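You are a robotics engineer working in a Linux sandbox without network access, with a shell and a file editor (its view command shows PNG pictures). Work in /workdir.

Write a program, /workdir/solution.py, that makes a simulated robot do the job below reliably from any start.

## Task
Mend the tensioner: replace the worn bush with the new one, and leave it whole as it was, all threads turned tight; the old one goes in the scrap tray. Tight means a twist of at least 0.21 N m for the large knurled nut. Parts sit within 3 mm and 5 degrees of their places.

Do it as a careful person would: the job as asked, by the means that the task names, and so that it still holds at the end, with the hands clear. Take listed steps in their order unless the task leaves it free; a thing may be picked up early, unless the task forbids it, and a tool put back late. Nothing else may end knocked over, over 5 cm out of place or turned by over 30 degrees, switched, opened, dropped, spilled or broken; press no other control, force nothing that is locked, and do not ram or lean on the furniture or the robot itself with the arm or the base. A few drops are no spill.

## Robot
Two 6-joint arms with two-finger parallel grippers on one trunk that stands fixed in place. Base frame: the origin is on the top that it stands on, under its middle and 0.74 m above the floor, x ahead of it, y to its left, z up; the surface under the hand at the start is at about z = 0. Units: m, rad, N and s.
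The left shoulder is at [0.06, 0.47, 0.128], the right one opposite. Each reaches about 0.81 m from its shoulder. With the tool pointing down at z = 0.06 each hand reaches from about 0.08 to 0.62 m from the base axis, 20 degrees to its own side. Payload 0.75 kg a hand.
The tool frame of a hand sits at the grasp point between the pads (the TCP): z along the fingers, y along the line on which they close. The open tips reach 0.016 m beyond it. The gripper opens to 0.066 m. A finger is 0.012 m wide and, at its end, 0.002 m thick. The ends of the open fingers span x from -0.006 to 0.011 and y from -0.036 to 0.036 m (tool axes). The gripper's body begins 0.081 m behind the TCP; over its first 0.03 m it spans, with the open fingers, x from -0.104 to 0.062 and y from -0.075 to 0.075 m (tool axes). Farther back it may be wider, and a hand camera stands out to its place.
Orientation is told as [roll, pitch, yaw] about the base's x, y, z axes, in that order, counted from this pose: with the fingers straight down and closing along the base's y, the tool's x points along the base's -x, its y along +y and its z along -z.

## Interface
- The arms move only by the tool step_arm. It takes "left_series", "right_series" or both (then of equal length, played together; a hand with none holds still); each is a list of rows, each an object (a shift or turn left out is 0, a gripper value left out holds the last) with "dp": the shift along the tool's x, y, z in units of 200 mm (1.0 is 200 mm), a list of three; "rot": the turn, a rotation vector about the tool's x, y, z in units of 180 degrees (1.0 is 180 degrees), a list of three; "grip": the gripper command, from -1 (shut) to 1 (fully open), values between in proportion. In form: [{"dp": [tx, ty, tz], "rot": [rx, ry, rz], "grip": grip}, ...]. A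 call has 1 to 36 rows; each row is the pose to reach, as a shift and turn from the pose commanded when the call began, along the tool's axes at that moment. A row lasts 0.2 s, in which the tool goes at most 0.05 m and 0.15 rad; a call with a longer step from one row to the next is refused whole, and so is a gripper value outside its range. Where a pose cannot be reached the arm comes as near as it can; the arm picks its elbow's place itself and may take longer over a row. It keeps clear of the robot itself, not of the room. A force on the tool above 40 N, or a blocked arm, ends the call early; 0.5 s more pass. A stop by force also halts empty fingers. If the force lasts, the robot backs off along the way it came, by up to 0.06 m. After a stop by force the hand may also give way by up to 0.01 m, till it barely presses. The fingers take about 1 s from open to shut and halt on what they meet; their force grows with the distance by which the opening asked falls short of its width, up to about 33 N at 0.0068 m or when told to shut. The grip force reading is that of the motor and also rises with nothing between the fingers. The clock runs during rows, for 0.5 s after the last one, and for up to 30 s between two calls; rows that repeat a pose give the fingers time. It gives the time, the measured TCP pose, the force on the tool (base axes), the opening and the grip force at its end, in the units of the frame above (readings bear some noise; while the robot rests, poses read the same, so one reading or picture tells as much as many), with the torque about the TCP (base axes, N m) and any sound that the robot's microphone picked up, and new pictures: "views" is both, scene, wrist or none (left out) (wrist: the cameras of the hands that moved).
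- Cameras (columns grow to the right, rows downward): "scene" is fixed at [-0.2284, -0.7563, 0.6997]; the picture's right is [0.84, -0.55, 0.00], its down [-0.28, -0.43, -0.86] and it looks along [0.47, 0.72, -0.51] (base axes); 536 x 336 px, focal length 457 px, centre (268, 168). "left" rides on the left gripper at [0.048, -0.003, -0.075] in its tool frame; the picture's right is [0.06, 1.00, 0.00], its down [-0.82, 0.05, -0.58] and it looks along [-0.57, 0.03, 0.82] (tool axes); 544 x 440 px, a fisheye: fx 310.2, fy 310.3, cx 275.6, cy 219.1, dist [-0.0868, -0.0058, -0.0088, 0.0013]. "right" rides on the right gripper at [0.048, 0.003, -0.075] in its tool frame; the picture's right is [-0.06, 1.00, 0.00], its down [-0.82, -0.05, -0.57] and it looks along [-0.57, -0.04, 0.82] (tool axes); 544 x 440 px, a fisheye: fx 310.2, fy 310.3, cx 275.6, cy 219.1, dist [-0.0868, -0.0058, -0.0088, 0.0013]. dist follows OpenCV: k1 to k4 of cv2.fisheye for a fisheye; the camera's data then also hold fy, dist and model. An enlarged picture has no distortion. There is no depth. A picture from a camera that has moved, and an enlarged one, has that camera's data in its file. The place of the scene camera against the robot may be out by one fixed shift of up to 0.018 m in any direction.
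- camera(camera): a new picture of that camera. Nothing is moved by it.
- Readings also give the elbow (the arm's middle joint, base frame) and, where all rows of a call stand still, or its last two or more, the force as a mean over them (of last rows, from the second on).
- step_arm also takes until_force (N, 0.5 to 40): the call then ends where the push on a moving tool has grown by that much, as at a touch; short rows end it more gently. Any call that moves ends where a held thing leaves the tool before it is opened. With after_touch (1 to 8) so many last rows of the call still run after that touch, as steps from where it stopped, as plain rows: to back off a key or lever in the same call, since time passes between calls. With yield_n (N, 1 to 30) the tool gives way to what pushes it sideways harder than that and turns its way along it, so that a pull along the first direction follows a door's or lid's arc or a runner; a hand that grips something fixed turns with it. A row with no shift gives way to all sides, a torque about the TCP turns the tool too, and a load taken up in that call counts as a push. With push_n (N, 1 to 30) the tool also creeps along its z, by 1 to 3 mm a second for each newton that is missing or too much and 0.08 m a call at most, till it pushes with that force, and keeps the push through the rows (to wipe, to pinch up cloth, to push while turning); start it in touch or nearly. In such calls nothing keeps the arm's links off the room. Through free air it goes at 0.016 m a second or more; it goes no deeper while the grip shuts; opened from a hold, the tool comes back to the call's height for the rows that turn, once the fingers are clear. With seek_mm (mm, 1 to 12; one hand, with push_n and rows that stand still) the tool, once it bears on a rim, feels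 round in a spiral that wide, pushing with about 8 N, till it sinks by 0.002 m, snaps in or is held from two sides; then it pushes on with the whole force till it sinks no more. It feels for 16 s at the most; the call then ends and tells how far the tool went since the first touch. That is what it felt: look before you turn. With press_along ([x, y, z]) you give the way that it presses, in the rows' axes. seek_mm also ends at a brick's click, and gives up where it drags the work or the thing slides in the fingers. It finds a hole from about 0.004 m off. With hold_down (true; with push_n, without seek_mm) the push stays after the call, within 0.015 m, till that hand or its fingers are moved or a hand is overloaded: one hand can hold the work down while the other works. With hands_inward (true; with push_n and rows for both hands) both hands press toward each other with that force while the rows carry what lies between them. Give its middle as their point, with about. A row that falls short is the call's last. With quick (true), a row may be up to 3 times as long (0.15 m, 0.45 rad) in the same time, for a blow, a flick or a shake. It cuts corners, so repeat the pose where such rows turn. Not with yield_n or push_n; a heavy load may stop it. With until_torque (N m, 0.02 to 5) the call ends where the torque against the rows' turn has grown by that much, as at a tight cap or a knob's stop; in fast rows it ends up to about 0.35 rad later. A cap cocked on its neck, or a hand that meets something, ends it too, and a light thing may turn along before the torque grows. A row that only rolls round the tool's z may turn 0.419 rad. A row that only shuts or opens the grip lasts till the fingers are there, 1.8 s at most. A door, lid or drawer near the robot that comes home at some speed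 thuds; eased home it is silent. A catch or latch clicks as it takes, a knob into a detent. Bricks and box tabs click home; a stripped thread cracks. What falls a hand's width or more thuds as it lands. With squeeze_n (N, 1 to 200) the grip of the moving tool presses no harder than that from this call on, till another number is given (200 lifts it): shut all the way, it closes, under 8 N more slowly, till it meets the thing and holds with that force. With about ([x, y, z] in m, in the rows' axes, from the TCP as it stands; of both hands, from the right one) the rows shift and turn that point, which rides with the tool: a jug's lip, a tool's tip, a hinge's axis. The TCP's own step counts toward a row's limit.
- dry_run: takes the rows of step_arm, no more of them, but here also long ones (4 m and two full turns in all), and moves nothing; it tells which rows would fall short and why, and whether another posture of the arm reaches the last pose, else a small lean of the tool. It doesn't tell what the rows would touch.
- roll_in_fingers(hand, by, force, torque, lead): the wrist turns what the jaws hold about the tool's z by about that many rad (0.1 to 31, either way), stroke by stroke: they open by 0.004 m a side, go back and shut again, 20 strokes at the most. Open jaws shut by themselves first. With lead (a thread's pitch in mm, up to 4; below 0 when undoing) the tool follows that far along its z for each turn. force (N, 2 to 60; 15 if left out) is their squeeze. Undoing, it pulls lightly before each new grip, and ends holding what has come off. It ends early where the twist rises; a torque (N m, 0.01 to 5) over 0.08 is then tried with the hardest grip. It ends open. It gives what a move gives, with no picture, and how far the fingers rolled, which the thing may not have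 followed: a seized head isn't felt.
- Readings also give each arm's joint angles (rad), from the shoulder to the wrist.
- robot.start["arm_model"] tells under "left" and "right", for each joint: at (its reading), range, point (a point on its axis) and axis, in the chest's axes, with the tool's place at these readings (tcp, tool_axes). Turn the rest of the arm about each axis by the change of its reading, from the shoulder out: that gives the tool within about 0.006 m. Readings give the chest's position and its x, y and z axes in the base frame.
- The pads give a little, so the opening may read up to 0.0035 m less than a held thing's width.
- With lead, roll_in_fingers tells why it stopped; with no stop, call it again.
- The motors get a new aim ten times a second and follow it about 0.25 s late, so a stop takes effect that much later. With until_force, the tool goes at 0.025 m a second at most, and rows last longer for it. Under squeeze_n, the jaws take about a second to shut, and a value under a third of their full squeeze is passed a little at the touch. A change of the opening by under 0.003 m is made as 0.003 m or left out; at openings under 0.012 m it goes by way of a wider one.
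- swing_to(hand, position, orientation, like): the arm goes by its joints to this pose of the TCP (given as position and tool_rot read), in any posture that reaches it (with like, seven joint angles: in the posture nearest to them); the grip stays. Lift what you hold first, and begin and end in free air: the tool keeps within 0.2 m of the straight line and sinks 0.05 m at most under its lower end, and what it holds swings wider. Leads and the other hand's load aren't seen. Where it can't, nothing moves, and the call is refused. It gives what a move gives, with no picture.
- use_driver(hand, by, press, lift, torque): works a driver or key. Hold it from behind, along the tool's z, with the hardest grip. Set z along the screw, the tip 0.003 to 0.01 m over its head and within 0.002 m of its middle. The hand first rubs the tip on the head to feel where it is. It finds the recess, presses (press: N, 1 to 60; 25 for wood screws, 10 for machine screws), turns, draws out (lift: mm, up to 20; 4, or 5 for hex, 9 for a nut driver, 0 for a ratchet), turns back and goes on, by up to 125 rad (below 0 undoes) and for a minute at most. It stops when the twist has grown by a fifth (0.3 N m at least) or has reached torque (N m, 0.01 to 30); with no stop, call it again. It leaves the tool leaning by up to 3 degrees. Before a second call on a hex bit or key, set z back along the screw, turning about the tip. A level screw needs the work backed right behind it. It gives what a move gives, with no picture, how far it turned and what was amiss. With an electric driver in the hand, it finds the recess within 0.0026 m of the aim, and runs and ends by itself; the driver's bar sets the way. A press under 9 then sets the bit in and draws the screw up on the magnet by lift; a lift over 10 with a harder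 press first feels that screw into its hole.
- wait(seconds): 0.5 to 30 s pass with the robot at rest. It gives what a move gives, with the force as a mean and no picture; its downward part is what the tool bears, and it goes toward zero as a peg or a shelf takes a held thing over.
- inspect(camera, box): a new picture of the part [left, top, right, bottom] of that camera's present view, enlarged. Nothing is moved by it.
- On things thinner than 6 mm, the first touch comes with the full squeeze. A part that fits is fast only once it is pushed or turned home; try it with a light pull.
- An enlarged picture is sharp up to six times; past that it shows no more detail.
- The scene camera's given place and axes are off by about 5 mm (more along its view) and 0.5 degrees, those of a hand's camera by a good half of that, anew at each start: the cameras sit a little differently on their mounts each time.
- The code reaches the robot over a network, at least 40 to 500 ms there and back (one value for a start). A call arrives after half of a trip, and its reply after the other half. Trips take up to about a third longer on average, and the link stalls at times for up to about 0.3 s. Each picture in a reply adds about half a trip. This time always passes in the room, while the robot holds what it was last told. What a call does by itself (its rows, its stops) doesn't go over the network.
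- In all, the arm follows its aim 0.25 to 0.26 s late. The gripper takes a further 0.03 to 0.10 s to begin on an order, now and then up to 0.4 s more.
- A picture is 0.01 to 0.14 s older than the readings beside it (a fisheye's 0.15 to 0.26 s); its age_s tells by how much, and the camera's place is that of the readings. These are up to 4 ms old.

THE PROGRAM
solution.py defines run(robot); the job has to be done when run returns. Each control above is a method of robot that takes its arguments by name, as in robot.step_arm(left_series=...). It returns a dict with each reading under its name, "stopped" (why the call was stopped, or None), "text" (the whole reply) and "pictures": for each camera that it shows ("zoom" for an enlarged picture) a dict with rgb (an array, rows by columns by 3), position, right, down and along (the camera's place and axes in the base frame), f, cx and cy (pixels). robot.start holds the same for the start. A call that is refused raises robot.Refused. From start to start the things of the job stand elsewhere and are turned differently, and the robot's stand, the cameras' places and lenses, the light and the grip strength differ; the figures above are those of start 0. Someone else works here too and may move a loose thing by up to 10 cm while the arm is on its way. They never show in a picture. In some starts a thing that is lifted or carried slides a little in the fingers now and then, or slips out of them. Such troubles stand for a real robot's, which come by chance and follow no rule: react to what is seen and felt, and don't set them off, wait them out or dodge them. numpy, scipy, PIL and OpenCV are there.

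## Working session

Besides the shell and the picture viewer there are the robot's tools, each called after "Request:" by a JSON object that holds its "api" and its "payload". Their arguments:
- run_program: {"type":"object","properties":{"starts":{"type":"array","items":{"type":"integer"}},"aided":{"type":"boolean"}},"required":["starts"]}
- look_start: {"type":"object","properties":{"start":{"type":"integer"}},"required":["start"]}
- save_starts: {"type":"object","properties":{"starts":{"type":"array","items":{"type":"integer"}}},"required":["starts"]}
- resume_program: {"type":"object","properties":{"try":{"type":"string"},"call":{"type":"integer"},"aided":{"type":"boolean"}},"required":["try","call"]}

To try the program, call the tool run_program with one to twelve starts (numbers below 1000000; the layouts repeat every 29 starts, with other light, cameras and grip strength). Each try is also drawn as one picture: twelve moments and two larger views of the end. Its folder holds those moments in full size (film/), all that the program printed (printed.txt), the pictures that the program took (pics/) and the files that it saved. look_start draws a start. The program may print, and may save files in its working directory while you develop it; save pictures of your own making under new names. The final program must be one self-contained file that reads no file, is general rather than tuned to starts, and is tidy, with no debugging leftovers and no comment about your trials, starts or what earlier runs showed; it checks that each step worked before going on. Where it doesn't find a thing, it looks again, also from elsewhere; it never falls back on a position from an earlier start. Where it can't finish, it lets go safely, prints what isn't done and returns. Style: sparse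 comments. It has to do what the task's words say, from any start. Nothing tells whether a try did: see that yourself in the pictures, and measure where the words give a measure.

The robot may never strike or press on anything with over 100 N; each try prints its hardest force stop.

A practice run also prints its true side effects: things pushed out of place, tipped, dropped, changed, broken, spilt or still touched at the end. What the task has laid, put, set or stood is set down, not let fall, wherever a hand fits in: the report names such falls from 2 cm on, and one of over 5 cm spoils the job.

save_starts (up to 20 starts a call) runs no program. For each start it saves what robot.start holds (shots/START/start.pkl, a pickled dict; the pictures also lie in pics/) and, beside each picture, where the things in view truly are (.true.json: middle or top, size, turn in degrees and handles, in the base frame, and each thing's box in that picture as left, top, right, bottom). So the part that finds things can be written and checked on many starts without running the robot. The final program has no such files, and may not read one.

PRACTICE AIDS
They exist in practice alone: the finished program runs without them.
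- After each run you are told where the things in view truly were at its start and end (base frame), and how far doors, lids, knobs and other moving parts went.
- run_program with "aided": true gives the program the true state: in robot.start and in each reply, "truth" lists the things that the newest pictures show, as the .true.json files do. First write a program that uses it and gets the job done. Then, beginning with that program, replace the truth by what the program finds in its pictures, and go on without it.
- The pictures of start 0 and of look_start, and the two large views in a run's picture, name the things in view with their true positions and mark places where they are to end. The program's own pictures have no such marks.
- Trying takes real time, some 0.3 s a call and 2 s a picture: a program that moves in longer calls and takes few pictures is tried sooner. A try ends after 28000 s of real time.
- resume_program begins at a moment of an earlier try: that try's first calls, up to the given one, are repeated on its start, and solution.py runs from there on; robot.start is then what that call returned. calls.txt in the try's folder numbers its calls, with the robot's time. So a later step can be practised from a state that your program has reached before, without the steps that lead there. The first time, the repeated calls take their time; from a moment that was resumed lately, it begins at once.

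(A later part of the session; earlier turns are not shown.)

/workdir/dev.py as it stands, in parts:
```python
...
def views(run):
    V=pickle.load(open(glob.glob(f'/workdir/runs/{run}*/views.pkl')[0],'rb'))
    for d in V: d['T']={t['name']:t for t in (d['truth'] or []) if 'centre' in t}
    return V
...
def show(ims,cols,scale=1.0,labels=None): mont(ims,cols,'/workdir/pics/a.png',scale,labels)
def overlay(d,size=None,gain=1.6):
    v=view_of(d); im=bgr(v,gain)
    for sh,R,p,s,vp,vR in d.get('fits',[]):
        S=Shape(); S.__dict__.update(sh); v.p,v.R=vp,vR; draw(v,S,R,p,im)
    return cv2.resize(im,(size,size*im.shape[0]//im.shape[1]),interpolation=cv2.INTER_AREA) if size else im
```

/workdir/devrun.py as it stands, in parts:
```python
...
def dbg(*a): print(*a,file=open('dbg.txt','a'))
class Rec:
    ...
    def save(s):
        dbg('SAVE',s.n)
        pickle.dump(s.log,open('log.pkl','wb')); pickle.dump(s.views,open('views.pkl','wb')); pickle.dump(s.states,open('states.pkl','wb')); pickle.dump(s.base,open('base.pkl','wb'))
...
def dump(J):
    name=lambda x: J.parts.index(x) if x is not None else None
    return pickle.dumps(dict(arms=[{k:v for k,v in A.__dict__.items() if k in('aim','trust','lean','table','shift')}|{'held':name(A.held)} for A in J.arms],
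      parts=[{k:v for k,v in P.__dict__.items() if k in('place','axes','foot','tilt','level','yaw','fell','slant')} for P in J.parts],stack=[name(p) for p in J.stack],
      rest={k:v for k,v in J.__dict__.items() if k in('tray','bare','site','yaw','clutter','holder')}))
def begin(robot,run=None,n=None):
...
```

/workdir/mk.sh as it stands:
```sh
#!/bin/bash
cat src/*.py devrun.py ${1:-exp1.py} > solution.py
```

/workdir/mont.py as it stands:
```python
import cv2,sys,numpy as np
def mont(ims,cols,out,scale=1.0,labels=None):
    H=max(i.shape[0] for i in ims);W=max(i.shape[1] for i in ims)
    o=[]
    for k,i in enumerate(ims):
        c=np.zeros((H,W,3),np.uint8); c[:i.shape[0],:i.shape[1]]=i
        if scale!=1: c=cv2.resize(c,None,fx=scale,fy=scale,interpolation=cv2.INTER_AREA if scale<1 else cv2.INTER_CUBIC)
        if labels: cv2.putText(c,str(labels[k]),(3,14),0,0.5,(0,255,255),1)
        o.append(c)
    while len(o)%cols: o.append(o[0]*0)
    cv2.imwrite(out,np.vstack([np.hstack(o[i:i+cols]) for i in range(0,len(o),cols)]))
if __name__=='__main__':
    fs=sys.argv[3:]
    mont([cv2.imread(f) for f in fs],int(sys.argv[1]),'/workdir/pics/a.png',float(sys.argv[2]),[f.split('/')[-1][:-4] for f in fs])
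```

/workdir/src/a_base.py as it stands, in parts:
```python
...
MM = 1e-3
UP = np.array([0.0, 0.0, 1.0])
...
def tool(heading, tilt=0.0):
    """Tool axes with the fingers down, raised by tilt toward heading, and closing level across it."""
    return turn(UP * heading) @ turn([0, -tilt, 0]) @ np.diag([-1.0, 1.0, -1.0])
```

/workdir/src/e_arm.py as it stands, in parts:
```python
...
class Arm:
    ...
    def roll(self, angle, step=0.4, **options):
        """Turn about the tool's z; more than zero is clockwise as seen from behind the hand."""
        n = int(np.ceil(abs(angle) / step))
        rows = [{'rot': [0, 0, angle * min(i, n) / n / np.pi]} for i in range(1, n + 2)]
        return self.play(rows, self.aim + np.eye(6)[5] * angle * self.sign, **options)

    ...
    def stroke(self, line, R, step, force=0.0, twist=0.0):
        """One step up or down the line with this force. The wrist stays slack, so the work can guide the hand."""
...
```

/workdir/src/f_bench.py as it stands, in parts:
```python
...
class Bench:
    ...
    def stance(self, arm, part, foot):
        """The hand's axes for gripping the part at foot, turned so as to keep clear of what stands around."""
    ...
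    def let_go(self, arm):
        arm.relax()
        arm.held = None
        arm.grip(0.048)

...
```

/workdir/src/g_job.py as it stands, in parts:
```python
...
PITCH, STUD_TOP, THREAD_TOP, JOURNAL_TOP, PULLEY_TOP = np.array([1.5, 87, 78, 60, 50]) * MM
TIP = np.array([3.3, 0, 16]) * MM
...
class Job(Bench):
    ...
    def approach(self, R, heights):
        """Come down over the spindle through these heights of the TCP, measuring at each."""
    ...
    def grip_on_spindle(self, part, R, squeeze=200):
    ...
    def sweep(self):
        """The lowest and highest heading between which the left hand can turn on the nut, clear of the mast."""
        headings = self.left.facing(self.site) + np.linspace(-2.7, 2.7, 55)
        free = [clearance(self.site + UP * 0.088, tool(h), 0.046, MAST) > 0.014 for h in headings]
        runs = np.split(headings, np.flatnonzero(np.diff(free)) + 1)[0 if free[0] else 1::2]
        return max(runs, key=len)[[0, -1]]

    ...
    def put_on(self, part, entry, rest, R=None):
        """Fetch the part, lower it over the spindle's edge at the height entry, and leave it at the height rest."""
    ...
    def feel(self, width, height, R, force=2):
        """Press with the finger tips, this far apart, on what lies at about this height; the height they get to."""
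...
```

Request:
{"api": "run_program", "payload": {"starts": [35,58,53,54,57,47]}}

```text
start 35: the program ran to its end; ended at 224 s after 148 calls; force stops 0; side effects: none; picture: runs/028_start35/film.png
truly, at the start (base frame, m): jockey pulley middle [0.21, 0.04, 0.037], turned -90.0 degrees; new bush middle [0.152, -0.078, 0.017], turned -100.0 degrees; steel end collar middle [0.21, 0.04, 0.065], turned -90.0 degrees; large knurled nut middle [0.21, 0.04, 0.077], turned -90.0 degrees; worn bush middle [0.21, 0.04, 0.043], turned -90.0 degrees; scrap tray top [0.352, -0.051, 0.004], turned -100.0 degrees; scrap tray middle [0.352, -0.051, 0.015], turned -100.0 degrees; leaflet middle [0.549, 0.035, 0.133], turned -89.0 degrees
truly, at the end (base frame, m): jockey pulley middle [0.21, 0.04, 0.037], turned -90.0 degrees; new bush middle [0.087, -0.03, 0.017], turned -102.0 degrees; steel end collar middle [0.106, 0.109, 0.005], turned -103.0 degrees; large knurled nut middle [0.169, 0.164, 0.007], turned 116.0 degrees; worn bush middle [0.21, 0.04, 0.043], turned -90.0 degrees; scrap tray top [0.352, -0.051, 0.004], turned -100.0 degrees; scrap tray middle [0.352, -0.051, 0.015], turned -100.0 degrees; leaflet middle [0.549, 0.035, 0.133], turned -89.0 degrees; bronze billet middle [0.61, -0.46, 0.031], turned -90.0 degrees
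Failed('the left arm did not get where it was sent')

start 58: the program ran to its end; ended at 479 s after 378 calls; force stops 1, the hardest at 40 N; side effects: none; picture: runs/028_start58/film.png
truly, at the start (base frame, m): jockey pulley middle [0.16, 0.09, 0.037], turned -90.0 degrees; new bush middle [0.075, 0.152, 0.017], turned -11.0 degrees; steel end collar middle [0.16, 0.09, 0.065], turned -90.0 degrees; large knurled nut middle [0.16, 0.09, 0.077], turned -90.0 degrees; worn bush middle [0.16, 0.09, 0.043], turned -90.0 degrees; scrap tray top [0.139, -0.085, 0.004], turned -115.0 degrees; bronze billet middle [0.56, -0.41, 0.031], turned -90.0 degrees; leaflet middle [0.462, 0.148, 0.133], turned -77.0 degrees; axle grease tin middle [0.55, 0.56, 0.035], turned -5.0 degrees
truly, at the end (base frame, m): jockey pulley middle [0.16, 0.09, 0.037], turned -89.0 degrees; new bush middle [0.16, 0.09, 0.043], turned -2.0 degrees; steel end collar middle [0.16, 0.089, 0.065], turned -91.0 degrees; large knurled nut middle [0.16, 0.09, 0.086], turned -91.0 degrees; worn bush middle [0.135, -0.087, 0.021], turned 46.0 degrees; scrap tray top [0.139, -0.085, 0.004], turned -115.0 degrees; scrap tray middle [0.139, -0.085, 0.015], turned -115.0 degrees; leaflet middle [0.462, 0.148, 0.133], turned -77.0 degrees; bronze billet middle [0.56, -0.41, 0.031], turned -90.0 degrees

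start 53: the program ran to its end; ended at 854 s after 664 calls; force stops 1, the hardest at 42 N; side effects: none; picture: runs/028_start53/film.png
truly, at the start (base frame, m): jockey pulley middle [0.06, 0.09, 0.037], turned -90.0 degrees; new bush middle [0.13, -0.027, 0.017], turned -111.0 degrees; steel end collar middle [0.06, 0.09, 0.065], turned -90.0 degrees; large knurled nut middle [0.06, 0.09, 0.077], turned -90.0 degrees; worn bush middle [0.06, 0.09, 0.043], turned -90.0 degrees; scrap tray top [0.115, -0.177, 0.004], turned -72.0 degrees; leaflet middle [0.399, 0.038, 0.133], turned -89.0 degrees; scrap tray middle [0.115, -0.177, 0.015], turned -72.0 degrees; axle grease tin middle [0.45, 0.56, 0.035], turned -5.0 degrees; bronze billet middle [0.46, -0.41, 0.031], turned -90.0 degrees
truly, at the end (base frame, m): jockey pulley middle [0.06, 0.09, 0.037], turned -91.0 degrees; new bush middle [0.06, 0.09, 0.043], turned -110.0 degrees; steel end collar middle [0.008, 0.275, 0.005], turned -102.0 degrees; large knurled nut middle [0.065, 0.218, 0.007], turned 151.0 degrees; worn bush middle [0.114, -0.175, 0.021], turned 13.0 degrees; scrap tray top [0.115, -0.177, 0.004], turned -72.0 degrees; leaflet middle [0.399, 0.038, 0.133], turned -89.0 degrees; bronze billet middle [0.46, -0.41, 0.031], turned -90.0 degrees; scrap tray middle [0.115, -0.177, 0.015], turned -72.0 degrees
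Failed('could not pick up the collar')

start 54: the program ran to its end; ended at 126 s after 72 calls; force stops 0; side effects: none; picture: runs/028_start54/film.png
truly, at the start (base frame, m): jockey pulley middle [0.26, 0.09, 0.037], turned -90.0 degrees; new bush middle [0.361, 0.022, 0.017], turned -32.0 degrees; steel end collar middle [0.26, 0.09, 0.065], turned -90.0 degrees; large knurled nut middle [0.26, 0.09, 0.077], turned -90.0 degrees; worn bush middle [0.26, 0.09, 0.043], turned -90.0 degrees; scrap tray top [0.18, -0.073, 0.004], turned -70.0 degrees; leaflet middle [0.513, -0.048, 0.133], turned -91.0 degrees; scrap tray middle [0.18, -0.073, 0.015], turned -70.0 degrees; axle grease tin middle [0.65, 0.56, 0.035], turned -5.0 degrees
truly, at the end (base frame, m): 
Dropped(<<run_path>.Arm object at 0x7f32e5db9a90>)

start 57: the program ran to its end; ended at 678 s after 480 calls; force stops 1, the hardest at 42 N; side effects: none; picture: runs/028_start57/film.png
truly, at the start (base frame, m): jockey pulley middle [0.31, 0.04, 0.037], turned -90.0 degrees; new bush middle [0.179, -0.05, 0.017], turned 35.0 degrees; steel end collar middle [0.31, 0.04, 0.065], turned -90.0 degrees; large knurled nut middle [0.31, 0.04, 0.077], turned -90.0 degrees; worn bush middle [0.31, 0.04, 0.043], turned -90.0 degrees; scrap tray top [0.36, -0.124, 0.004], turned 85.0 degrees; scrap tray middle [0.36, -0.124, 0.015], turned 85.0 degrees; leaflet middle [0.626, 0.007, 0.133], turned -86.0 degrees
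truly, at the end (base frame, m): jockey pulley middle [0.31, 0.04, 0.037], turned -92.0 degrees; new bush middle [0.31, 0.04, 0.043], turned -90.0 degrees; steel end collar middle [0.31, 0.039, 0.065], turned -92.0 degrees; large knurled nut middle [0.31, 0.04, 0.086], turned -90.0 degrees; worn bush middle [0.36, -0.121, 0.021], turned 166.0 degrees; scrap tray top [0.36, -0.124, 0.004], turned 85.0 degrees; scrap tray middle [0.36, -0.124, 0.015], turned 85.0 degrees; leaflet middle [0.626, 0.007, 0.133], turned -86.0 degrees

start 47: the program ran to its end; ended at 219 s after 151 calls; force stops 0; side effects: jockey wheel is still touched; picture: runs/028_start47/film.png
truly, at the start (base frame, m): jockey pulley middle [0.26, 0.09, 0.037], turned -90.0 degrees; new bush middle [0.171, 0.081, 0.017], turned 155.0 degrees; steel end collar middle [0.26, 0.09, 0.065], turned -90.0 degrees; large knurled nut middle [0.26, 0.09, 0.077], turned -90.0 degrees; worn bush middle [0.26, 0.09, 0.043], turned -90.0 degrees; scrap tray top [0.325, -0.154, 0.004], turned -92.0 degrees; scrap tray middle [0.325, -0.154, 0.015], turned -92.0 degrees; leaflet middle [0.571, 0.076, 0.133], turned -79.0 degrees
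truly, at the end (base frame, m): jockey pulley middle [0.26, 0.09, 0.037], turned -90.0 degrees; new bush middle [0.171, 0.081, 0.017], turned 155.0 degrees; steel end collar middle [0.124, 0.239, 0.005], turned -102.0 degrees; large knurled nut middle [0.201, 0.202, 0.007], turned 117.0 degrees; worn bush middle [0.26, 0.09, 0.046], turned -85.0 degrees; scrap tray top [0.325, -0.154, 0.004], turned -92.0 degrees; scrap tray middle [0.325, -0.154, 0.015], turned -92.0 degrees; leaflet middle [0.571, 0.076, 0.133], turned -79.0 degrees
Dropped(<<run_path>.Arm object at 0x7ff1bc8e5a90>)
```

```bash
cd /workdir; f(){ grep -v "^  File\|^    [a-z~^]\{2\}\|^ *[~^]\+$" runs/028_start$1/dbg.txt; }; echo 35; f 35 | grep -A40 "take_out_bush call" | cut -c1-170 | head -34; echo 54; f 54 | tail -12 | cut -c1-170; echo 47; f 47 | grep -A60 "take_out_bush call" | cut -c1-150 | tail -24; grep -h "FEEL\|lane\|beside\|STOP" runs/028_start5[378]/dbg.txt | cut -c1-150
```

```text
35
===== take_out_bush call 123 t 183.1
   T v14 2 0.47 d [-1.78 -4.04  0.33] [ 0.16 -0.14 -6.38]
 lane 9 gap 5
   P v15 0.55 d [ 0.72 -0.67 -0.43] [ 0.62  0.12 -0.01]
 goto True [-0.03 -0.37 -3.17] l #134 t203 p[148.  -78.7  88.4] w53.8 F[  3.9 -17.4  -0.2] T[ 0.23 -0.05 -0.04]
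   P v16 0.53 d [ 1.26 -0.9   0.01] [0.83 0.1  0.  ]
   P v17 0.06 d [ 3.4   6.63 -2.44] [ 0.01  0.14 -0.  ]
 goto True [-1.79  0.72 -2.66] l #139 t207 p[147.9 -77.8 122.3] w53.8 F[-0.1 -1.6 -4.7] T[-0.21  0.06 -0.04]
   T v18 2 0.58 d [ 1.41 -0.89  0.69] [ 0.29 -1.24  4.06]
   T v19 2 0.53 d [1.39 6.78 1.01] [ 0.4  -0.17 -4.84]
 goto False [-1.97  2.15 -8.82] l #148 t224 p[318.   52.2 291.2] w53.8 F[-0.1 -0.5 -3.4] T[-0.11 -0.16  0.04]
Traceback (most recent call last):
<run_path>.Failed: the left arm did not get where it was sent

SAVE 148
54
    s4 f0 [-0.19  0.04  8.43] foot87.2 [ 2.6 -4.  -5.2] -0.02
    s6 f0 [-0.56  0.9   4.7 ] foot92.0 [ 1.4 -1.1 -5.8] 0.02
    s2 f0 [-0.5   0.84  5.66] foot92.9 [-0.2 -1.2 -6.2] 0.0
    s1 f2 [-0.12  0.    8.18] foot95.4 [-0.3  0.6 -6.3] 0.01
   P v4 0.56 d [0.33 0.3  1.07] [-0.01  0.11  0.  ]
  held [-0.3   0.3  16.83] [ 0.01 -0.01 -0.  ] []
STOP 72 stopped in row 13 (left hand): the held thing left the tool; the commanded pose is now the measured one
Traceback (most recent call last):
<run_path>.Dropped: <<run_path>.Arm object at 0x7f32e5db9a90>

SAVE 72
47
===== take_out_bush call 117 t 172.5
   T v14 2 0.51 d [-11.7    8.13   0.36] [ 1.01 -0.91 -1.89]
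 lane 9 gap 22
 goto True [ 2.56 -0.28 -1.97] r #124 t185 p[242.1 -18.  138.2] w65.9 F[-2.9 -5.2  2.3] T[-0.18  0.07 -0.14]
   T v15 2 0.46 d [-34.75  13.81  -2.1 ] [1.36 3.34 4.44]
 goto True [ 2.5  -0.16 -0.14] r #129 t191 p[249.7  21.3  85. ] w65.9 F[-0.7 -0.5 -5.4] T[ 0.    0.03 -0.12]
   T v16 2 0.44 d [1.97 2.15 2.52] [-0.18 -0.48 -0.83]
   T v17 2 0.43 d [ 2.42 -1.93  0.49] [-1.18  0.28  0.16]
 beside -15
   T v18 2 0.52 d [-0.1   0.2   0.06] [-0.29  0.54 -1.15]
 goto True [ 2.75  0.05 -0.43] l #141 t206 p[264.4  92.1 109.2] w47.7 F[ 0.  -0.9  2.7] T[ 0.25  0.05 -0.02]
   T v19 2 0.50 d [-0.25  0.12 -0.07] [ 0.08 -0.13 -0.53]
   T v20 2 0.50 d [-0.26 -0.12 -0.03] [ 0.26 -0.38 -0.17]
 close worn bush True l #148 t213 p[261.5  92.5  68.1] w30.7 F[ 1.8 -5.4 -0.3] T[0.25 0.24 0.03]
    s2 f6 [-0.52 -0.13  0.53] foot26.5 [ 1.6 -2.2 -8.3] -0.2
    s2 f8 [ 0.05 -0.4   2.75] foot28.8 [  4.2  -8.3 -10.1] 0.13
STOP 151 stopped in row 7 (left hand): the held thing left the tool; the commanded pose is now the measured one
Traceback (most recent call last):
<run_path>.Dropped: <<run_path>.Arm object at 0x7ff1bc8e5a90>

SAVE 151
 lane 46 gap -4
 beside 17
STOP 578 stopped in row 2 (left hand): the force on the tool passed its limit at 42 N (the readings are from after the stop); the commanded pose is no
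FEEL 0.055386000648649195
FEEL bush 0.05525576868619654
FEEL pulley 0.04616023049912549
 lane -11 gap 12
 lane -32 gap 15
 lane -32 gap 15
 beside -17
STOP 392 stopped in row 2 (left hand): the force on the tool passed its limit at 42 N (the readings are from after the stop); the commanded pose is no
FEEL 0.059550196335264566
FEEL bush 0.05950356619610099
FEEL pulley 0.05067370310070615
 lane 40 gap 5
 beside 15
STOP 293 stopped in row 2 (left hand): the force on the tool passed its limit at 40 N (the readings are from after the stop); the commanded pose is no
FEEL 0.06713019710191713
FEEL bush 0.06684206015740544
FEEL pulley 0.050902068550946526
```

```bash
cd /workdir; f(){ grep -v "^  File\|^    [a-z~^]\{2\}\|^ *[~^]\+$" runs/028_start$1/dbg.txt; }; echo 58; f 58 | grep -B28 -A2 "FEEL pulley" | cut -c1-130;  f 58 | grep -A22 "FEEL pulley" | tail -12| cut -c1-130; echo 53; f 53 | grep -A14 "fit_collar call" | cut -c1-170; f 53 | grep "=====" 
```

```text
58
    s-4 f-0 [ 0.27 -0.09  0.06] foot52.2 [-0.4 -0.3 14.8] -0.03
    s-4 f-2 [ 0.16  0.03 -0.3 ] foot51.8 [-0.4  3.9 15.9] -0.03
    s-4 f-4 [-0.11 -0.06 -0.71] foot51.4 [-2.   3.1 18.7] 0.02
    s-4 f-6 [-0.13 -0.19 -0.95] foot51.2 [-1.8  5.2 19.9] 0.03
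    s-3 f-0 [ 0.05 -0.26 -2.8 ]  [-0.3  0.1  3.1] -0.02
    s-3 f-0 [-0.63  0.26 -4.19]  [ 0.  -0.7  4.1] -0.04
    s-3 f-4 [-0.13  0.21 -7.35]  [ 0.7 -1.9  9.1] -0.02
    s-3 f-4 [ 0.13 -0.25 -8.09]  [ 0.8 -2.7 10. ] 0.01
    s-3 f-7 [ 0.4  -0.25 -7.75]  [ 0.2 -0.6 19.9] 0.01
    s-3 f-10 [ 0.07 -0.3  -9.44]  [ 0.5 -2.5 21.9] -0.03
    s-3 f-10 [-0.12 -0.19 -9.56]  [ 0.7 -3.3 22.8] 0.0
    s-3 f-14 [ -0.1   -0.19 -11.5 ]  [ 1.  -0.8 22.9] 0.01
    s-3 f-14 [ -0.2   -0.22 -11.5 ]  [-0.1  0.8 26.5] 0.0
    s-3 f-18 [ -0.31  -0.22 -11.77]  [-0.1  0.6 24.6] 0.02
    s-3 f-21 [ -0.37  -0.07 -12.56]  [ 0.9 -3.  32.3] 0.03
    s-3 f-24 [ -0.33   0.02 -13.32]  [-0.1 -0.2 36.7] 0.03
STOP 293 stopped in row 2 (left hand): the force on the tool passed its limit at 40 N (the readings are from after the stop); the 
    s-3 f-28 [ -0.37   0.31 -19.01]  [ 0.1 -0.1  1. ] 0.04
FEEL 0.06713019710191713
 goto True [ 0.29 -0.95  3.19] l #295 t392 p[161.   75.9  91.9] w22.0 F[ 0.4 -1.  -6.1] T[-0.27 -0.03  0.01]
 goto True [-0.15 -1.03  3.03] l #299 t396 p[160.5  75.9  83.6] w22.0 F[-0.2  2.7 12.2] T[ 0.32 -0.02  0.05]
    s-3 f-0 [ 0.06 -0.16 -0.16]  [-0.6  0.5 16.2] 0.06
    s-3 f-2 [ 0.25 -0.46 -0.16]  [ 0.  -0.3 19.9] 0.01
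FEEL bush 0.06684206015740544
 goto True [-0.11  0.95 -2.82] l #302 t399 p[160.6  77.8  85.6] w22.0 F[ 0.7  0.2 -5.1] T[-0.29 -0.04  0.01]
    s-3 f-0 [ 0.28 -0.78 -3.19]  [ 0.5 -0.4  8.2] 0.08
    s-3 f-0 [ 0.21 -0.56 -3.13]  [-0.6 -1.5 15.9] 0.13
    s-3 f-2 [ 0.24 -0.66 -2.94]  [-0.2  0.3 19.2] 0.13
FEEL pulley 0.050902068550946526
===== fit_collar call 308 t 406.4
   P v43 0.56 d [-0.77  1.83  0.43] [ 0.71 -1.28 -0.02]
   T v48 2 0.54 d [ 0.72 -1.42 -0.34] [ 1.52  0.05 -0.01]
   P v49 0.60 d [0.08 0.09 0.04] [ 0.12 -0.08  0.  ]
  held [ 3.99  0.07 18.52] [-0.12 -0.13 -0.  ] []
   T v50 2 0.51 d [-1.73  1.37  0.78] [-1.41 -1.26  0.05]
    s-3 f-0 [-0.13  0.94 -3.37] foot86.7 [ 0.5 -1.6  2.7] 0.06
    s-3 f-0 [-0.67 -0.31 -5.44] foot84.6 [ 0.4 -2.4  4.2] -0.01
    s-3 f-0 [-1.62 -0.28 -8.34] foot81.7 [ 0.5 -1.5  3.3] 0.01
    s-2 f-0 [-1.7  -0.22 -9.46] foot80.6 [-0.6 -2.   3.6] -0.03
    s-4 f-0 [-0.16 -0.07 -3.93] foot76.6 [ 1.  -3.6  3.2] 0.03
    s-4 f-0 [-0.02  0.16 -9.22] foot71.3 [ 1.2 -2.8  2.8] 0.03
    s-4 f-0 [  0.26  -0.88 -13.48] foot67.1 [ 0.9 -0.2  7.7] -0.06
    s-4 f-0 [ -0.47  -1.22 -14.47] foot66.1 [ 0.8 -0.6 15.5] 0.08
53
===== fit_collar call 598 t 751.6
   P v43 0.51 d [-0.72 -0.26 -2.81] [-1.18  0.51 -0.06]
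   P v44 0.45 d [ 0.38  1.13 -1.23] [-0.29  0.3   0.01]
   P v45 0.02 d [6.05 6.23 1.08] [-0.02  0.01 -0.  ]
   T v46 2 0.60 d [ 6.96 -1.55 -6.55] [ 0.91 -1.71 -1.35]
 survey [51.68 75.1   3.03] [-1.45 -2.91  8.12] [array([1.01, 1.16, 0.04]), array([-3.79, -1.82, -0.07])] collar [0.08 0.12 0.  ] [ 0.11 -0.18  0.  ] -72
   P v47 0.15 d [-2.09 -0.85 -0.38] [-0.55 -0.17  0.01]
   P v47 0.15 d [-4.03  4.2  -3.07] [-0.1  -0.23  0.03]
   P v47 0.13 d [-0.58  1.   -1.75] [ 0.29 -0.41 -0.2 ]
   T v48 2 0.61 d [-0.    0.21 -0.13] [-0.05  0.15  0.02]
 survey [52.29 75.51  2.49] [-1.45 -2.91  8.12] [array([1.06, 1.01, 0.04]), array([-3.79, -1.82, -0.07])] collar [0.08 0.03 0.  ] [ 0.11 -0.18  0.  ] -72
   P v49 0.22 d [-8.92 -5.02  0.07] [-0.6  -0.14 -0.01]
   P v49 0.18 d [ 0.45  0.48 -3.98] [-0.01  0.03 -0.  ]
   T v50 2 0.60 d [ 0.06 -0.11  0.02] [ 0.03 -0.03 -0.03]
 survey [52.23 75.28  2.59] [-1.45 -2.91  8.12] [array([1.03, 1.04, 0.04]), array([-3.79, -1.82, -0.07])] collar [0.08 0.12 0.  ] [ 0.11 -0.18  0.  ] -72
===== look_round call 0 t 0.0
===== take_off_nut call 8 t 16.4
===== take_off_collar call 365 t 459.9
===== take_out_bush call 401 t 498.7
===== scrap_bush call 477 t 611.9
===== fit_bush call 509 t 653.5
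===== fit_collar call 598 t 751.6
    RB.states[RB.n]=dump(J); dbg('=====',n,'call',RB.n,'t',RB.last['time_s']); getattr(J,n)()
```

```bash
cd /workdir; f(){ grep -v "^  File\|^    [a-z~^]\{2\}\|^ *[~^]\+$" runs/028_start$1/dbg.txt; }; echo 58; f 58 | grep -B14 "start_nut call" | cut -c1-130; f 58 | grep -B48 "FEEL 0" | head -32 | cut -c1-130; echo 57; f 57 | grep -B24 "FEEL 0" | cut -c1-130; f 53 | grep -c "roll"; f 53 | grep "roll" | head -4 | cut -c1-150
```

```text
58
  held [ 3.99  0.07 18.52] [-0.12 -0.13 -0.  ] []
   T v50 2 0.51 d [-1.73  1.37  0.78] [-1.41 -1.26  0.05]
    s-3 f-0 [-0.13  0.94 -3.37] foot86.7 [ 0.5 -1.6  2.7] 0.06
    s-3 f-0 [-0.67 -0.31 -5.44] foot84.6 [ 0.4 -2.4  4.2] -0.01
    s-3 f-0 [-1.62 -0.28 -8.34] foot81.7 [ 0.5 -1.5  3.3] 0.01
    s-2 f-0 [-1.7  -0.22 -9.46] foot80.6 [-0.6 -2.   3.6] -0.03
    s-4 f-0 [-0.16 -0.07 -3.93] foot76.6 [ 1.  -3.6  3.2] 0.03
    s-4 f-0 [-0.02  0.16 -9.22] foot71.3 [ 1.2 -2.8  2.8] 0.03
    s-4 f-0 [  0.26  -0.88 -13.48] foot67.1 [ 0.9 -0.2  7.7] -0.06
    s-4 f-0 [ -0.47  -1.22 -14.47] foot66.1 [ 0.8 -0.6 15.5] 0.08
    s-4 f-2 [ -0.12  -1.46 -16.16] foot64.4 [ 1.3 -0.6 14.8] 0.05
    s-4 f-4 [  0.22  -1.28 -17.3 ] foot63.2 [-0.9  2.7 17.1] 0.03
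    s-4 f-6 [  0.27  -1.59 -20.23] foot60.3 [ 0.   3.3 16.6] 0.01
    s-4 f-6 [  0.24  -1.56 -21.34] foot59.2 [-0.2  1.8 20.7] 0.07
===== start_nut call 345 t 443.4
 set [ 0.14 -0.1   0.  ] r #225 t320 p[136.8 -94.8  98.4] w47.8 F[-0.3  0.  -5.5] T[ 0.23 -0.13 -0.01]
 goto True [-0.08 -1.11  2.76] r #226 t321 p[136.7 -95.9 132.8] w47.8 F[ 0.   2.8 -4.4] T[ 0.21 -0.07  0.03]
===== fit_bush call 227 t 324.2
   P v32 0.57 d [ 0.23 -1.83 -2.86] [0.19 0.64 0.  ]
   P v33 0.55 d [-0.56  1.33  2.06] [ 0.88 -0.11  0.09]
   P v34 0.59 d [-0.86 -0.04  1.21] [-0.17 -0.28 -0.03]
 close new bush True l #238 t336 p[ 70.9 137.9  42.7] w31.0 F[1.5 0.2 3.2] T[-0.07  0.08  0.01]
   P v35 0.64 d [0.12 0.09 0.13] [ 0.18 -0.36  0.  ]
  held [ 1.93  0.09 41.62] [ 0.16 -0.32 -0.  ] []
   P v36 0.63 d [-0.1   0.06 -0.29] [ 0.12 -0.12  0.  ]
  held [ 2.03  0.15 41.91] [ 0.04 -0.44 -0.  ] []
   T v37 0 0.55 d [2.85 0.37 2.88] [0.09 0.26 0.25]
   T v38 0 0.56 d [ 0.47  0.15 -2.46] [ 0.7   0.92 -0.42]
   P v39 0.66 d [-0.33 -0.12  0.04] [ 0.02  0.6  -0.  ]
  held [ 2.36  0.03 41.88] [ 0.02  0.17 -0.  ] []
   T v40 0 0.56 d [-1.03  0.6   0.17] [-0.39  0.09 -0.18]
    s-3 f-0 [ 1.33 -0.3  -2.83] foot59.6 [-0.6 -1.3  2.8] 0.01
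    s-3 f-0 [ 1.31 -0.96 -3.55] foot58.9 [ 1.6 -5.2 11.9] -0.05
    s-3 f-2 [ 1.34 -1.18 -3.76] foot58.6 [-0.2 -2.4 15.3] 0.0
    s-3 f-4 [ 1.05 -2.04 -3.99] foot58.4 [-0.2 -0.8 17.3] -0.06
    s4 f0 [0.33 0.78 1.72] foot60.1 [-1.2  0.3 -6.5] 0.01
    s4 f2 [0.48 0.24 5.41] foot63.8 [-0.5 -2.2 -6.4] 0.01
   P v41 0.66 d [-1.48  0.09  0.23] [-0.02  2.82  0.  ]
  held [ 3.84  0.13 41.64] [ 0.04  2.98 -0.  ] []
   T v42 0 0.55 d [-0.    0.11 -0.6 ] [ 0.16 -0.11  0.19]
    s-3 f-0 [-0.15 -0.69 -2.23] foot59.9 [-0.4 -1.5 10. ] -0.02
    s-3 f-0 [-0.1  -0.77 -2.16] foot60.0 [-2.1  4.6 10. ] -0.06
    s-3 f-2 [-0.28 -1.78 -2.17] foot60.0 [-0.8  1.3 15.4] -0.03
    s-3 f-4 [-2.08 -2.39 -8.06] foot54.1 [ 0.1 -1.7  3.9] 0.06
    s-1 f-1 [ -2.02  -2.36 -10.02] foot52.1 [-1.1  1.1  4.8] 0.05
    s-4 f-0 [ 0.27 -0.09  0.06] foot52.2 [-0.4 -0.3 14.8] -0.03
    s-4 f-2 [ 0.16  0.03 -0.3 ] foot51.8 [-0.4  3.9 15.9] -0.03
57
    s-4 f-0 [ 0.3  -0.33 -5.23] foot46.6 [-4.2  5.4  6.3] 0.02
    s-4 f-2 [ 0.21 -0.13 -5.69] foot46.1 [ 1.6 -1.7 11.3] -0.01
    s-3 f-4 [ 0.12 -0.05 -6.52] foot45.3 [-3.4  5.9  7.9] 0.03
    s-2 f-6 [ 0.14 -0.15 -7.93] foot43.9 [ 0.6 -1.7 13.3] 0.0
 goto True [ 1.06 -0.91  2.73] l #374 t544 p[313.4  45.  102.6] w22.0 F[ 1.6 -2.5 -4. ] T[-0.11  0.02  0.02]
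    s-3 f-0 [ 0.43 -0.54 -3.21]  [ 1.1 -1.7  4.2] -0.01
    s-3 f-0 [ 1.26 -2.25 -6.35]  [ 2.  -1.3  2.7] -0.02
    s-3 f-0 [ 1.81 -2.97 -9.24]  [ 1.2 -2.3  2.6] 0.0
    s-3 f-0 [  1.57  -2.93 -11.46]  [ 1.3 -2.9  7.5] -0.01
    s-3 f-0 [  1.69  -2.78 -11.81]  [ 2.2 -5.1 10.5] 0.01
    s-3 f-4 [  2.27  -2.71 -12.37]  [ 2.  -3.8 14.2] 0.01
    s-3 f-7 [  2.04  -2.6  -12.37]  [-0.2  0.  18.4] 0.05
    s-3 f-10 [  1.8   -3.07 -12.22]  [-1.8  2.2 24.7] 0.08
    s-3 f-14 [  2.59  -2.98 -17.74]  [-1.1  1.8 18.8] 0.0
    s-3 f-11 [  2.49  -3.02 -18.32]  [-2.6  6.2 20.5] 0.06
    s-3 f-14 [  2.31  -3.1  -21.3 ]  [-0.8  1.2 21.7] 0.05
    s-3 f-14 [  2.11  -2.83 -21.32]  [-0.8 -1.  25.3] 0.07
    s-3 f-18 [  2.13  -2.83 -23.44]  [-3.1  2.6 19.3] 0.07
    s-3 f-18 [  2.3   -2.93 -29.34]  [ 0.9 -2.7 25.3] 0.1
    s-3 f-15 [  2.14  -2.87 -29.26]  [ 1.3 -3.2 27. ] 0.1
    s-3 f-18 [  2.28  -3.35 -29.05]  [ 0.5 -0.2 34.1] 0.08
    s-3 f-22 [  2.21  -3.14 -29.14]  [-1.3 -0.3 37.7] 0.08
STOP 392 stopped in row 2 (left hand): the force on the tool passed its limit at 42 N (the readings are from after the stop); the 
    s-3 f-26 [  2.22  -3.06 -29.29]  [-2.8  3.8 -0.6] -0.04
FEEL 0.059550196335264566
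85
 roll-0.90 None l #19 t34 p[50.5 81.1 90.4] w31.0 F[-0.7  3.6  0.3] T[-0.18 -0.25 -0.04] lag3
 roll0.90 None l #22 t37 p[50.8 79.9 90.5] w48.0 F[ 0.  -4.9  1.2] T[0.22 0.01 0.04] lag-5
 roll-0.90 None l #26 t42 p[51.  82.  87.8] w31.0 F[-0.8  2.7 -4.9] T[-0.32 -0.06 -0.04] lag11
 roll0.90 None l #29 t46 p[51.2 81.7 88.2] w48.0 F[ 0.1  3.2 -2.6] T[-0.22  0.03  0.  ] lag-10
```

```bash
cd /workdir; cat > t7.py <<'E'
from dev import *
V=views('028_start53'); W=views('028_start58')
show([overlay(V[i],380) for i in (43,44,45,46,47)]+[overlay(W[48],380)],3)
E
python3 t7.py
```

```text
Traceback (most recent call last):
  File "/workdir/t7.py", line 3, in <module>
    show([overlay(V[i],380) for i in (43,44,45,46,47)]+[overlay(W[48],380)],3)
          ~~~~~~~^^^^^^^^^^
  File "/workdir/dev.py", line 22, in overlay
    S=Shape(); S.__dict__.update(sh); v.p,v.R=vp,vR; draw(v,S,R,p,im)
  File "/workdir/src/b_shapes.py", line 12, in __init__
    r, foot, top = self.pieces[:, :3].T
                   ~~~~~~~~~~~^^^^^^^
IndexError: too many indices for array: array is 1-dimensional, but 2 were indexed
```

View /workdir/pics/a.png

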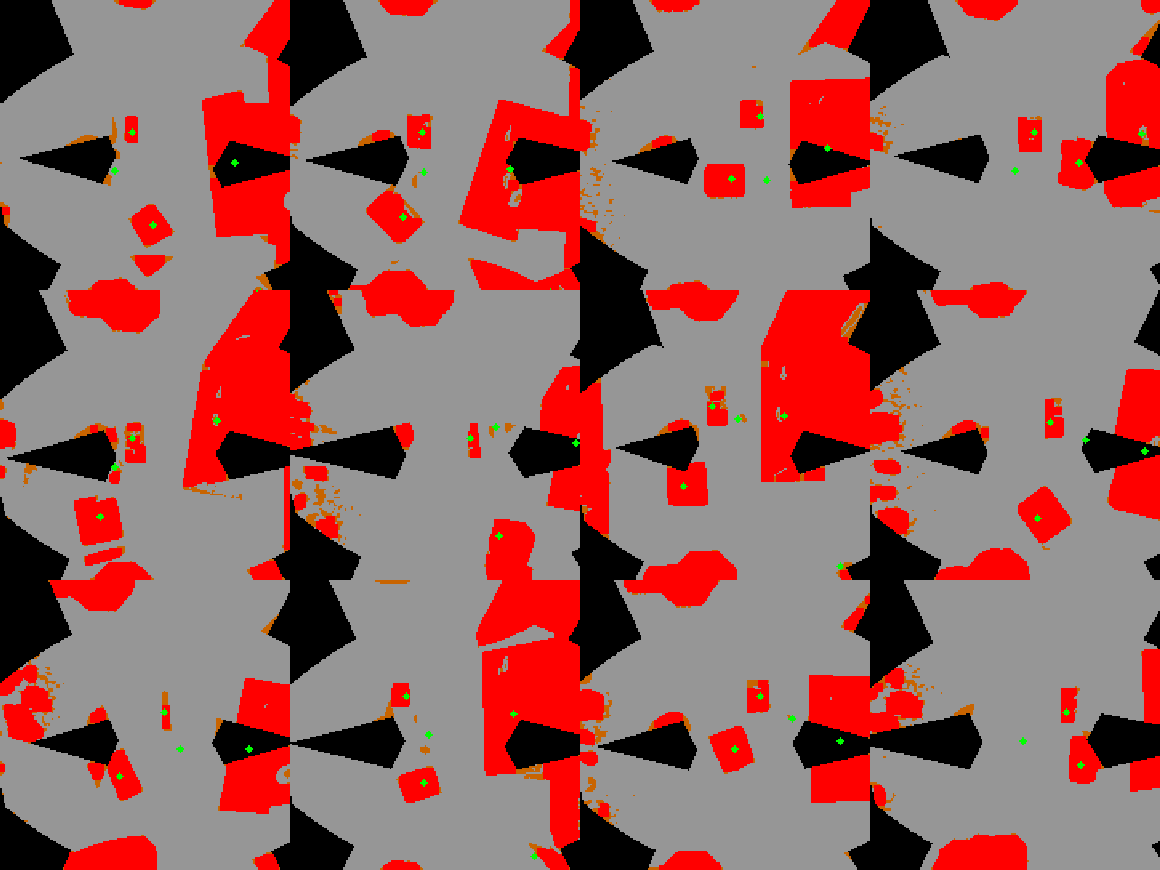

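```bash
cd /workdir; sed -i 's/S=Shape(); /S=Shape(*NUT); /' dev.py; python3 t7.py && echo done
```

```text
done
```

View /workdir/pics/a.png

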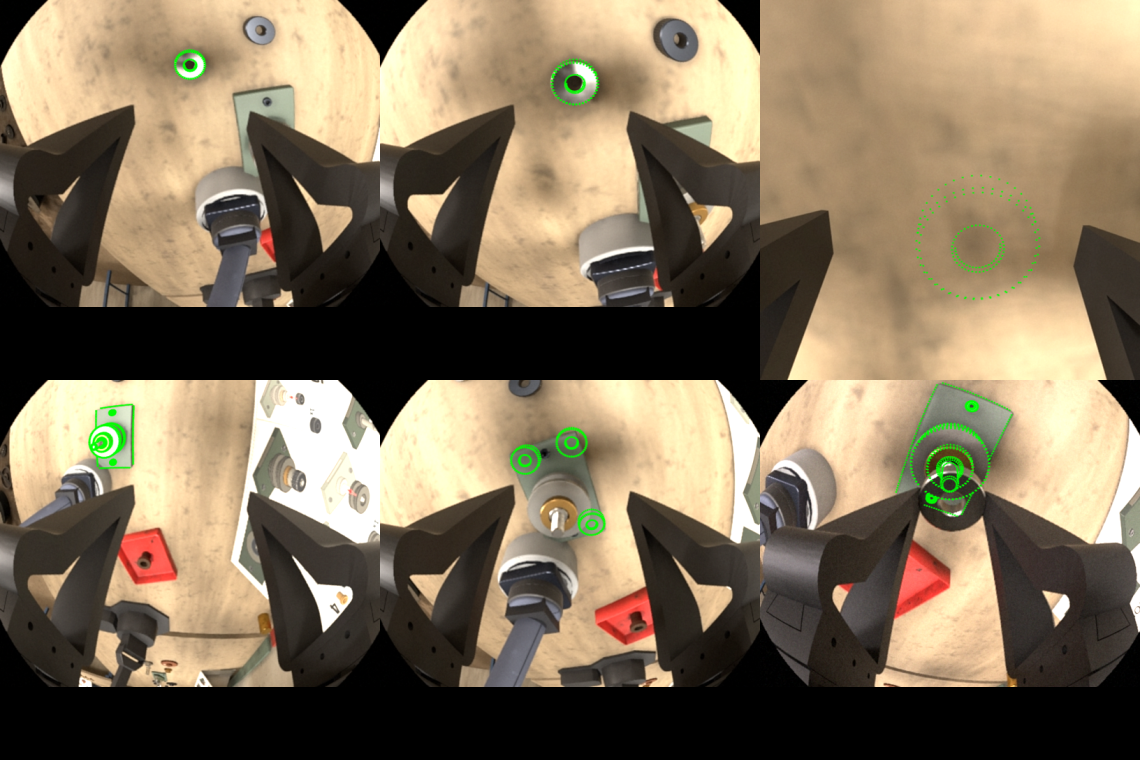

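```bash
cd /workdir; f(){ grep -v "^  File\|^    [a-z~^]\{2\}\|^ *[~^]\+$" runs/028_start$1/dbg.txt; }; f 53 | grep -B24 "FEEL 0" | cut -c1-100; sed -n '268,280p' runs/028_start58/calls.txt | cut -c1-150
cat > exp1.py <<'E'
import traceback
def run(robot):
  J=begin(robot,'028_start58',227)
  try:
    arm,new=J.left,J.new
    J.put_on(new, JOURNAL_TOP, PULLEY_TOP - 2 * MM)
    R = J.stance(arm, new, J.site + UP * new.seat)
    RB.states[RB.n]=dump(J); dbg('===== placed',RB.n)
    dbg('FEEL', J.feel(0.022, new.level + new.height, R, 8))
    tip=lambda: (arm.p+arm.R@TIP-J.site)*1e3
    line=arm.p
    for i in range(8):
        arm.stroke(line,R,-2*MM,-10,0.3*(-1)**i); dbg('tw',tip())
    for i in range(6):
        arm.stroke(line,R,-2*MM,-14,0.3*(-1)**i); dbg('tw',tip())
  except Exception as e: dbg(traceback.format_exc()); print(repr(e))
  finally: RB.save()
E
./mk.sh
```

```text
    s-4 f-2 [ 0.13 -1.11 -6.79] foot46.1 [-0.1  3.  15.6] -0.01
    s-3 f-4 [ 0.08 -1.55 -6.95] foot46.0 [ 0.1  2.7 16.2] 0.01
    s-3 f-6 [ 0.12 -1.44 -7.38] foot45.5 [-0.2  8.4 18.5] -0.01
 goto True [ 1.62 -0.26 -1.34] l #556 t705 p[ 52.7  76.8 105.6] w48.1 F[ 0.1  8.2 -2.1] T[-0.23  0.0
    s-3 f-0 [ 0.59  0.13 -3.14]  [0.5 1.1 2.8] 0.0
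    s-3 f-0 [ 0.33 -0.68 -5.88]  [0.2 1.  2.8] -0.01
    s-3 f-0 [ 0.33 -0.29 -8.13]  [ 0.  -2.1  3.7] -0.05
    s-3 f-0 [ 0.27 -0.83 -9.62]  [ 0.  -1.3  3.8] -0.04
    s-3 f-4 [  0.17  -0.42 -11.16]  [ 1.   1.9 11.1] -0.04
    s-3 f-4 [  0.17  -0.41 -11.23]  [ 1.   1.4 14.4] 0.01
    s-3 f-7 [  0.45  -0.01 -13.78]  [-0.3  2.1 13.1] -0.01
    s-3 f-7 [  0.22   0.27 -15.8 ]  [ 0.6  1.4 14.9] -0.03
    s-3 f-7 [  0.14   0.3  -17.9 ]  [-0.1 -1.8 14.7] 0.01
    s-3 f-7 [  0.19   0.47 -19.44]  [ 1.2  2.  16.2] -0.02
    s-3 f-7 [  0.23   0.15 -20.11]  [ 0.2  0.1 15.8] 0.02
    s-3 f-10 [  0.19   0.44 -24.32]  [ 0.7 -1.6 14.3] -0.02
    s-3 f-10 [  0.1    0.63 -27.39]  [ 0.4 -3.8 15.7] -0.02
    s-3 f-10 [  0.09   0.57 -30.01]  [-0.1 -2.5 15.6] -0.03
    s-3 f-10 [  0.18   0.47 -30.53]  [-1.2 -3.7 21.8] -0.03
    s-3 f-14 [  0.23   0.7  -30.6 ]  [ 0.3  2.  24.6] 0.02
    s-3 f-18 [  0.21   0.65 -30.63]  [ 0.3 -1.4 35. ] 0.04
    s-3 f-21 [  0.01   0.58 -30.42]  [-0.2  1.4 36.4] 0.02
STOP 578 stopped in row 2 (left hand): the force on the tool passed its limit at 42 N (the readings 
    s-3 f-24 [  0.27   0.68 -30.49]  [0.4 0.5 1.5] -0.01
FEEL 0.055386000648649195
268 363.6 s step_arm
269 364.6 s step_arm
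270 365.6 s step_arm
271 366.7 s step_arm
272 367.7 s step_arm
273 368.7 s step_arm
274 369.7 s step_arm
275 370.8 s step_arm
276 372.0 s step_arm
277 373.0 s step_arm
278 374.1 s step_arm
279 375.3 s step_arm
280 376.4 s step_arm
```

Request:
{"api": "resume_program", "payload": {"try": "028_start58", "call": 227}}

```text
start 58: the program ran to its end; ended at 404 s after 64 calls; force stops 0; side effects: jockey bush is still touched; picture: runs/029_start58/film.png
truly, at the start (base frame, m): jockey pulley middle [0.16, 0.09, 0.037], turned -90.0 degrees; new bush middle [0.075, 0.152, 0.017], turned -11.0 degrees; steel end collar middle [0.16, 0.09, 0.065], turned -90.0 degrees; large knurled nut middle [0.16, 0.09, 0.077], turned -90.0 degrees; worn bush middle [0.16, 0.09, 0.043], turned -90.0 degrees; scrap tray top [0.139, -0.085, 0.004], turned -115.0 degrees; bronze billet middle [0.56, -0.41, 0.031], turned -90.0 degrees; leaflet middle [0.462, 0.148, 0.133], turned -77.0 degrees; axle grease tin middle [0.55, 0.56, 0.035], turned -5.0 degrees
truly, at the end (base frame, m): jockey pulley middle [0.16, 0.09, 0.037], turned -107.0 degrees; new bush middle [0.16, 0.09, 0.043], turned -25.0 degrees; steel end collar middle [0.196, 0.243, 0.005], turned -74.0 degrees; large knurled nut middle [0.109, 0.245, 0.007], turned 112.0 degrees; worn bush middle [0.135, -0.087, 0.021], turned 46.0 degrees; scrap tray top [0.139, -0.085, 0.004], turned -115.0 degrees; scrap tray middle [0.139, -0.085, 0.015], turned -115.0 degrees; leaflet middle [0.462, 0.148, 0.133], turned -77.0 degrees; bronze billet middle [0.56, -0.41, 0.031], turned -90.0 degrees
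```

```bash
cd /workdir; grep -A60 "placed" runs/029_start58/dbg.txt | cut -c1-100
```

```text
===== placed 40
 goto True [ 2.38  0.68 -0.78] l #41 t365 p[163.   77.5 102.1] w48.1 F[-1.5  8.3 -1.5] T[-0.25  0.  
    s-3 f-0 [-0.35 -0.44 -1.86]  [-0.8  0.4  1.8] 0.0
    s-3 f-0 [-0.16 -0.35 -3.31]  [-0.3  0.5  3.1] -0.03
    s-3 f-2 [-0.3  -0.06 -4.74]  [ 1.1 -2.7  7.9] -0.03
    s-3 f-4 [-0.35 -0.08 -4.52]  [ 1.8 -3.6 15.3] 0.05
    s-3 f-6 [-0.32 -0.2  -7.33]  [ 1.1  0.3 10.5] 0.05
    s-3 f-6 [-0.34  0.07 -8.68]  [ 0.4  0.  13.5] -0.04
    s-3 f-8 [-0.21 -0.13 -8.74]  [ 0.  -2.1 18.6] 0.03
FEEL 0.07674271030725194
    s-2 f-10 [ 0.39 -0.1  -2.73]  [ 1.7 -4.2 14. ] -0.02
tw [-0.11 -0.88 74.02]
    s-2 f-10 [-2.41  1.52 -3.92]  [-1.7  0.9 20.5] 0.22
tw [-1.26  1.36 72.87]
    s-2 f-10 [-1.14  0.49 -5.91]  [ 0.2 -1.4 13.2] -0.07
tw [-1.74 -0.2  70.87]
    s-2 f-10 [-2.35  3.22 -7.48]  [-2.6  4.5 17. ] 0.22
tw [-1.31  3.19 69.34]
    s-2 f-10 [-1.46  0.44 -7.73]  [ 2.1 -3.  14.7] -0.1
tw [-2.12 -0.25 69.06]
    s-2 f-10 [-2.42  3.9  -9.03]  [-0.6  1.7 18.1] 0.19
tw [-1.38  3.9  67.8 ]
    s-2 f-10 [-1.5   0.77 -9.48]  [ 0.7 -1.9 14.4] -0.02
tw [-2.16  0.05 67.31]
    s-2 f-10 [ -1.79   4.53 -10.23]  [-0.4  3.1 23.3] 0.2
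tw [-0.75  4.51 66.59]
    s-2 f-14 [ -0.83   0.93 -10.84]  [ 1.5 -4.9 18.9] -0.1
tw [-1.49  0.21 65.94]
    s-2 f-14 [ -1.41   4.03 -14.74]  [-1.   2.7 19. ] 0.19
tw [-0.37  3.99 62.08]
    s-2 f-14 [ -1.39   0.71 -16.64]  [ 3.1 -5.9 16.1] -0.11
tw [-2.11  0.05 60.16]
    s-2 f-14 [ -1.68   3.86 -18.04]  [-0.4  0.2 26.1] 0.18
tw [-0.69  3.85 58.78]
    s-2 f-14 [ -0.34   0.84 -18.02]  [ 3.3 -4.4 21.4] -0.14
tw [-1.02  0.15 58.78]
    s-2 f-14 [ -1.03   3.43 -17.99]  [-0.6  4.8 27.8] 0.26
tw [-0.02  3.32 58.81]
SAVE 64
```

```bash
cd /workdir; grep "=====" runs/028_start58/dbg.txt | tail -2; grep -B14 "===== end" runs/028_start58/dbg.txt | cut -c1-110; cat > exp1.py <<'E'
import traceback
def run(robot):
  J=begin(robot,'028_start58',378)
  try:
    arm,nut,(low,high)=J.left,J.nut,J.sweep(); dbg(low,high)
    R=tool(high); J.approach(R,(0.125,0.112))
    for i in range(12):
        J.grip_on_spindle(nut,R,6)
        dbg('grip',RB.last['left_grasp_force'])
        arm.stroke(arm.p,R,-1*MM)
        q=arm.q[5]
        stop=arm.roll(high-low,until_torque=0.1)
        turned=abs(arm.q[5]-q); nut.level=max(nut.seat,nut.level-PITCH*turned/2/np.pi); dbg('turned',turned,nut.level,RB.last.get('heard'))
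        if stop: break
        J.let_go(arm); arm.roll(low-high)
    RB.states[RB.n]=dump(J); dbg('===== seated',RB.n)
  except Exception as e: dbg(traceback.format_exc()); print(repr(e))
  finally: RB.save()
E
./mk.sh
```

```text
===== start_nut call 345 t 443.4
===== end call 378 t 479.2
   P v55 0.52 d [-0.13 -0.01 -0.1 ] [ 0.06  0.37 -0.  ]
  held [ 0.27  0.09 17.7 ] [-0.04  0.26  0.  ] []
   T v56 3 0.53 d [-1.44 -0.11  1.32] [-0.14 -1.53  0.63]
   P v57 0.52 d [ 0.02 -0.03 -0.08] [ 0.05 -0.06  0.  ]
  held [ 0.25  0.06 17.79] [-0.09  0.2   0.  ] []
   T v58 3 0.55 d [-0.43 -0.86  0.18] [ 0.4  -0.17 -0.17]
    s-3 f-0 [ 0.1  -0.62 -2.67] foot86.6 [-0.3 -1.   2.8] 0.0
    s-3 f-0 [ 0.03 -0.6  -5.52] foot83.7 [ 0.  -0.2  4.9] 0.03
    s-3 f-0 [ 0.02 -0.04 -6.43] foot82.8 [-0.5 -1.5 11.2] 0.06
    s-3 f-2 [  0.64  -0.1  -11.22] foot78.0 [ 0.2 -0.9  7. ] 0.0
    s-4 f-0 [-0.14  0.46 -0.91] foot77.1 [-0.6  0.6 15.5] 0.06
    s-4 f-2 [-0.25  0.46 -0.7 ] foot77.3 [-0.3  0.7 15.3] 0.01
    s-4 f-4 [-0.25  0.41 -0.68] foot77.3 [-1.   2.  19.1] -0.01
    s-4 f-6 [-0.32  0.33 -0.72] foot77.3 [-0.7  2.8 21.5] 0.03
===== end call 378 t 479.2
```

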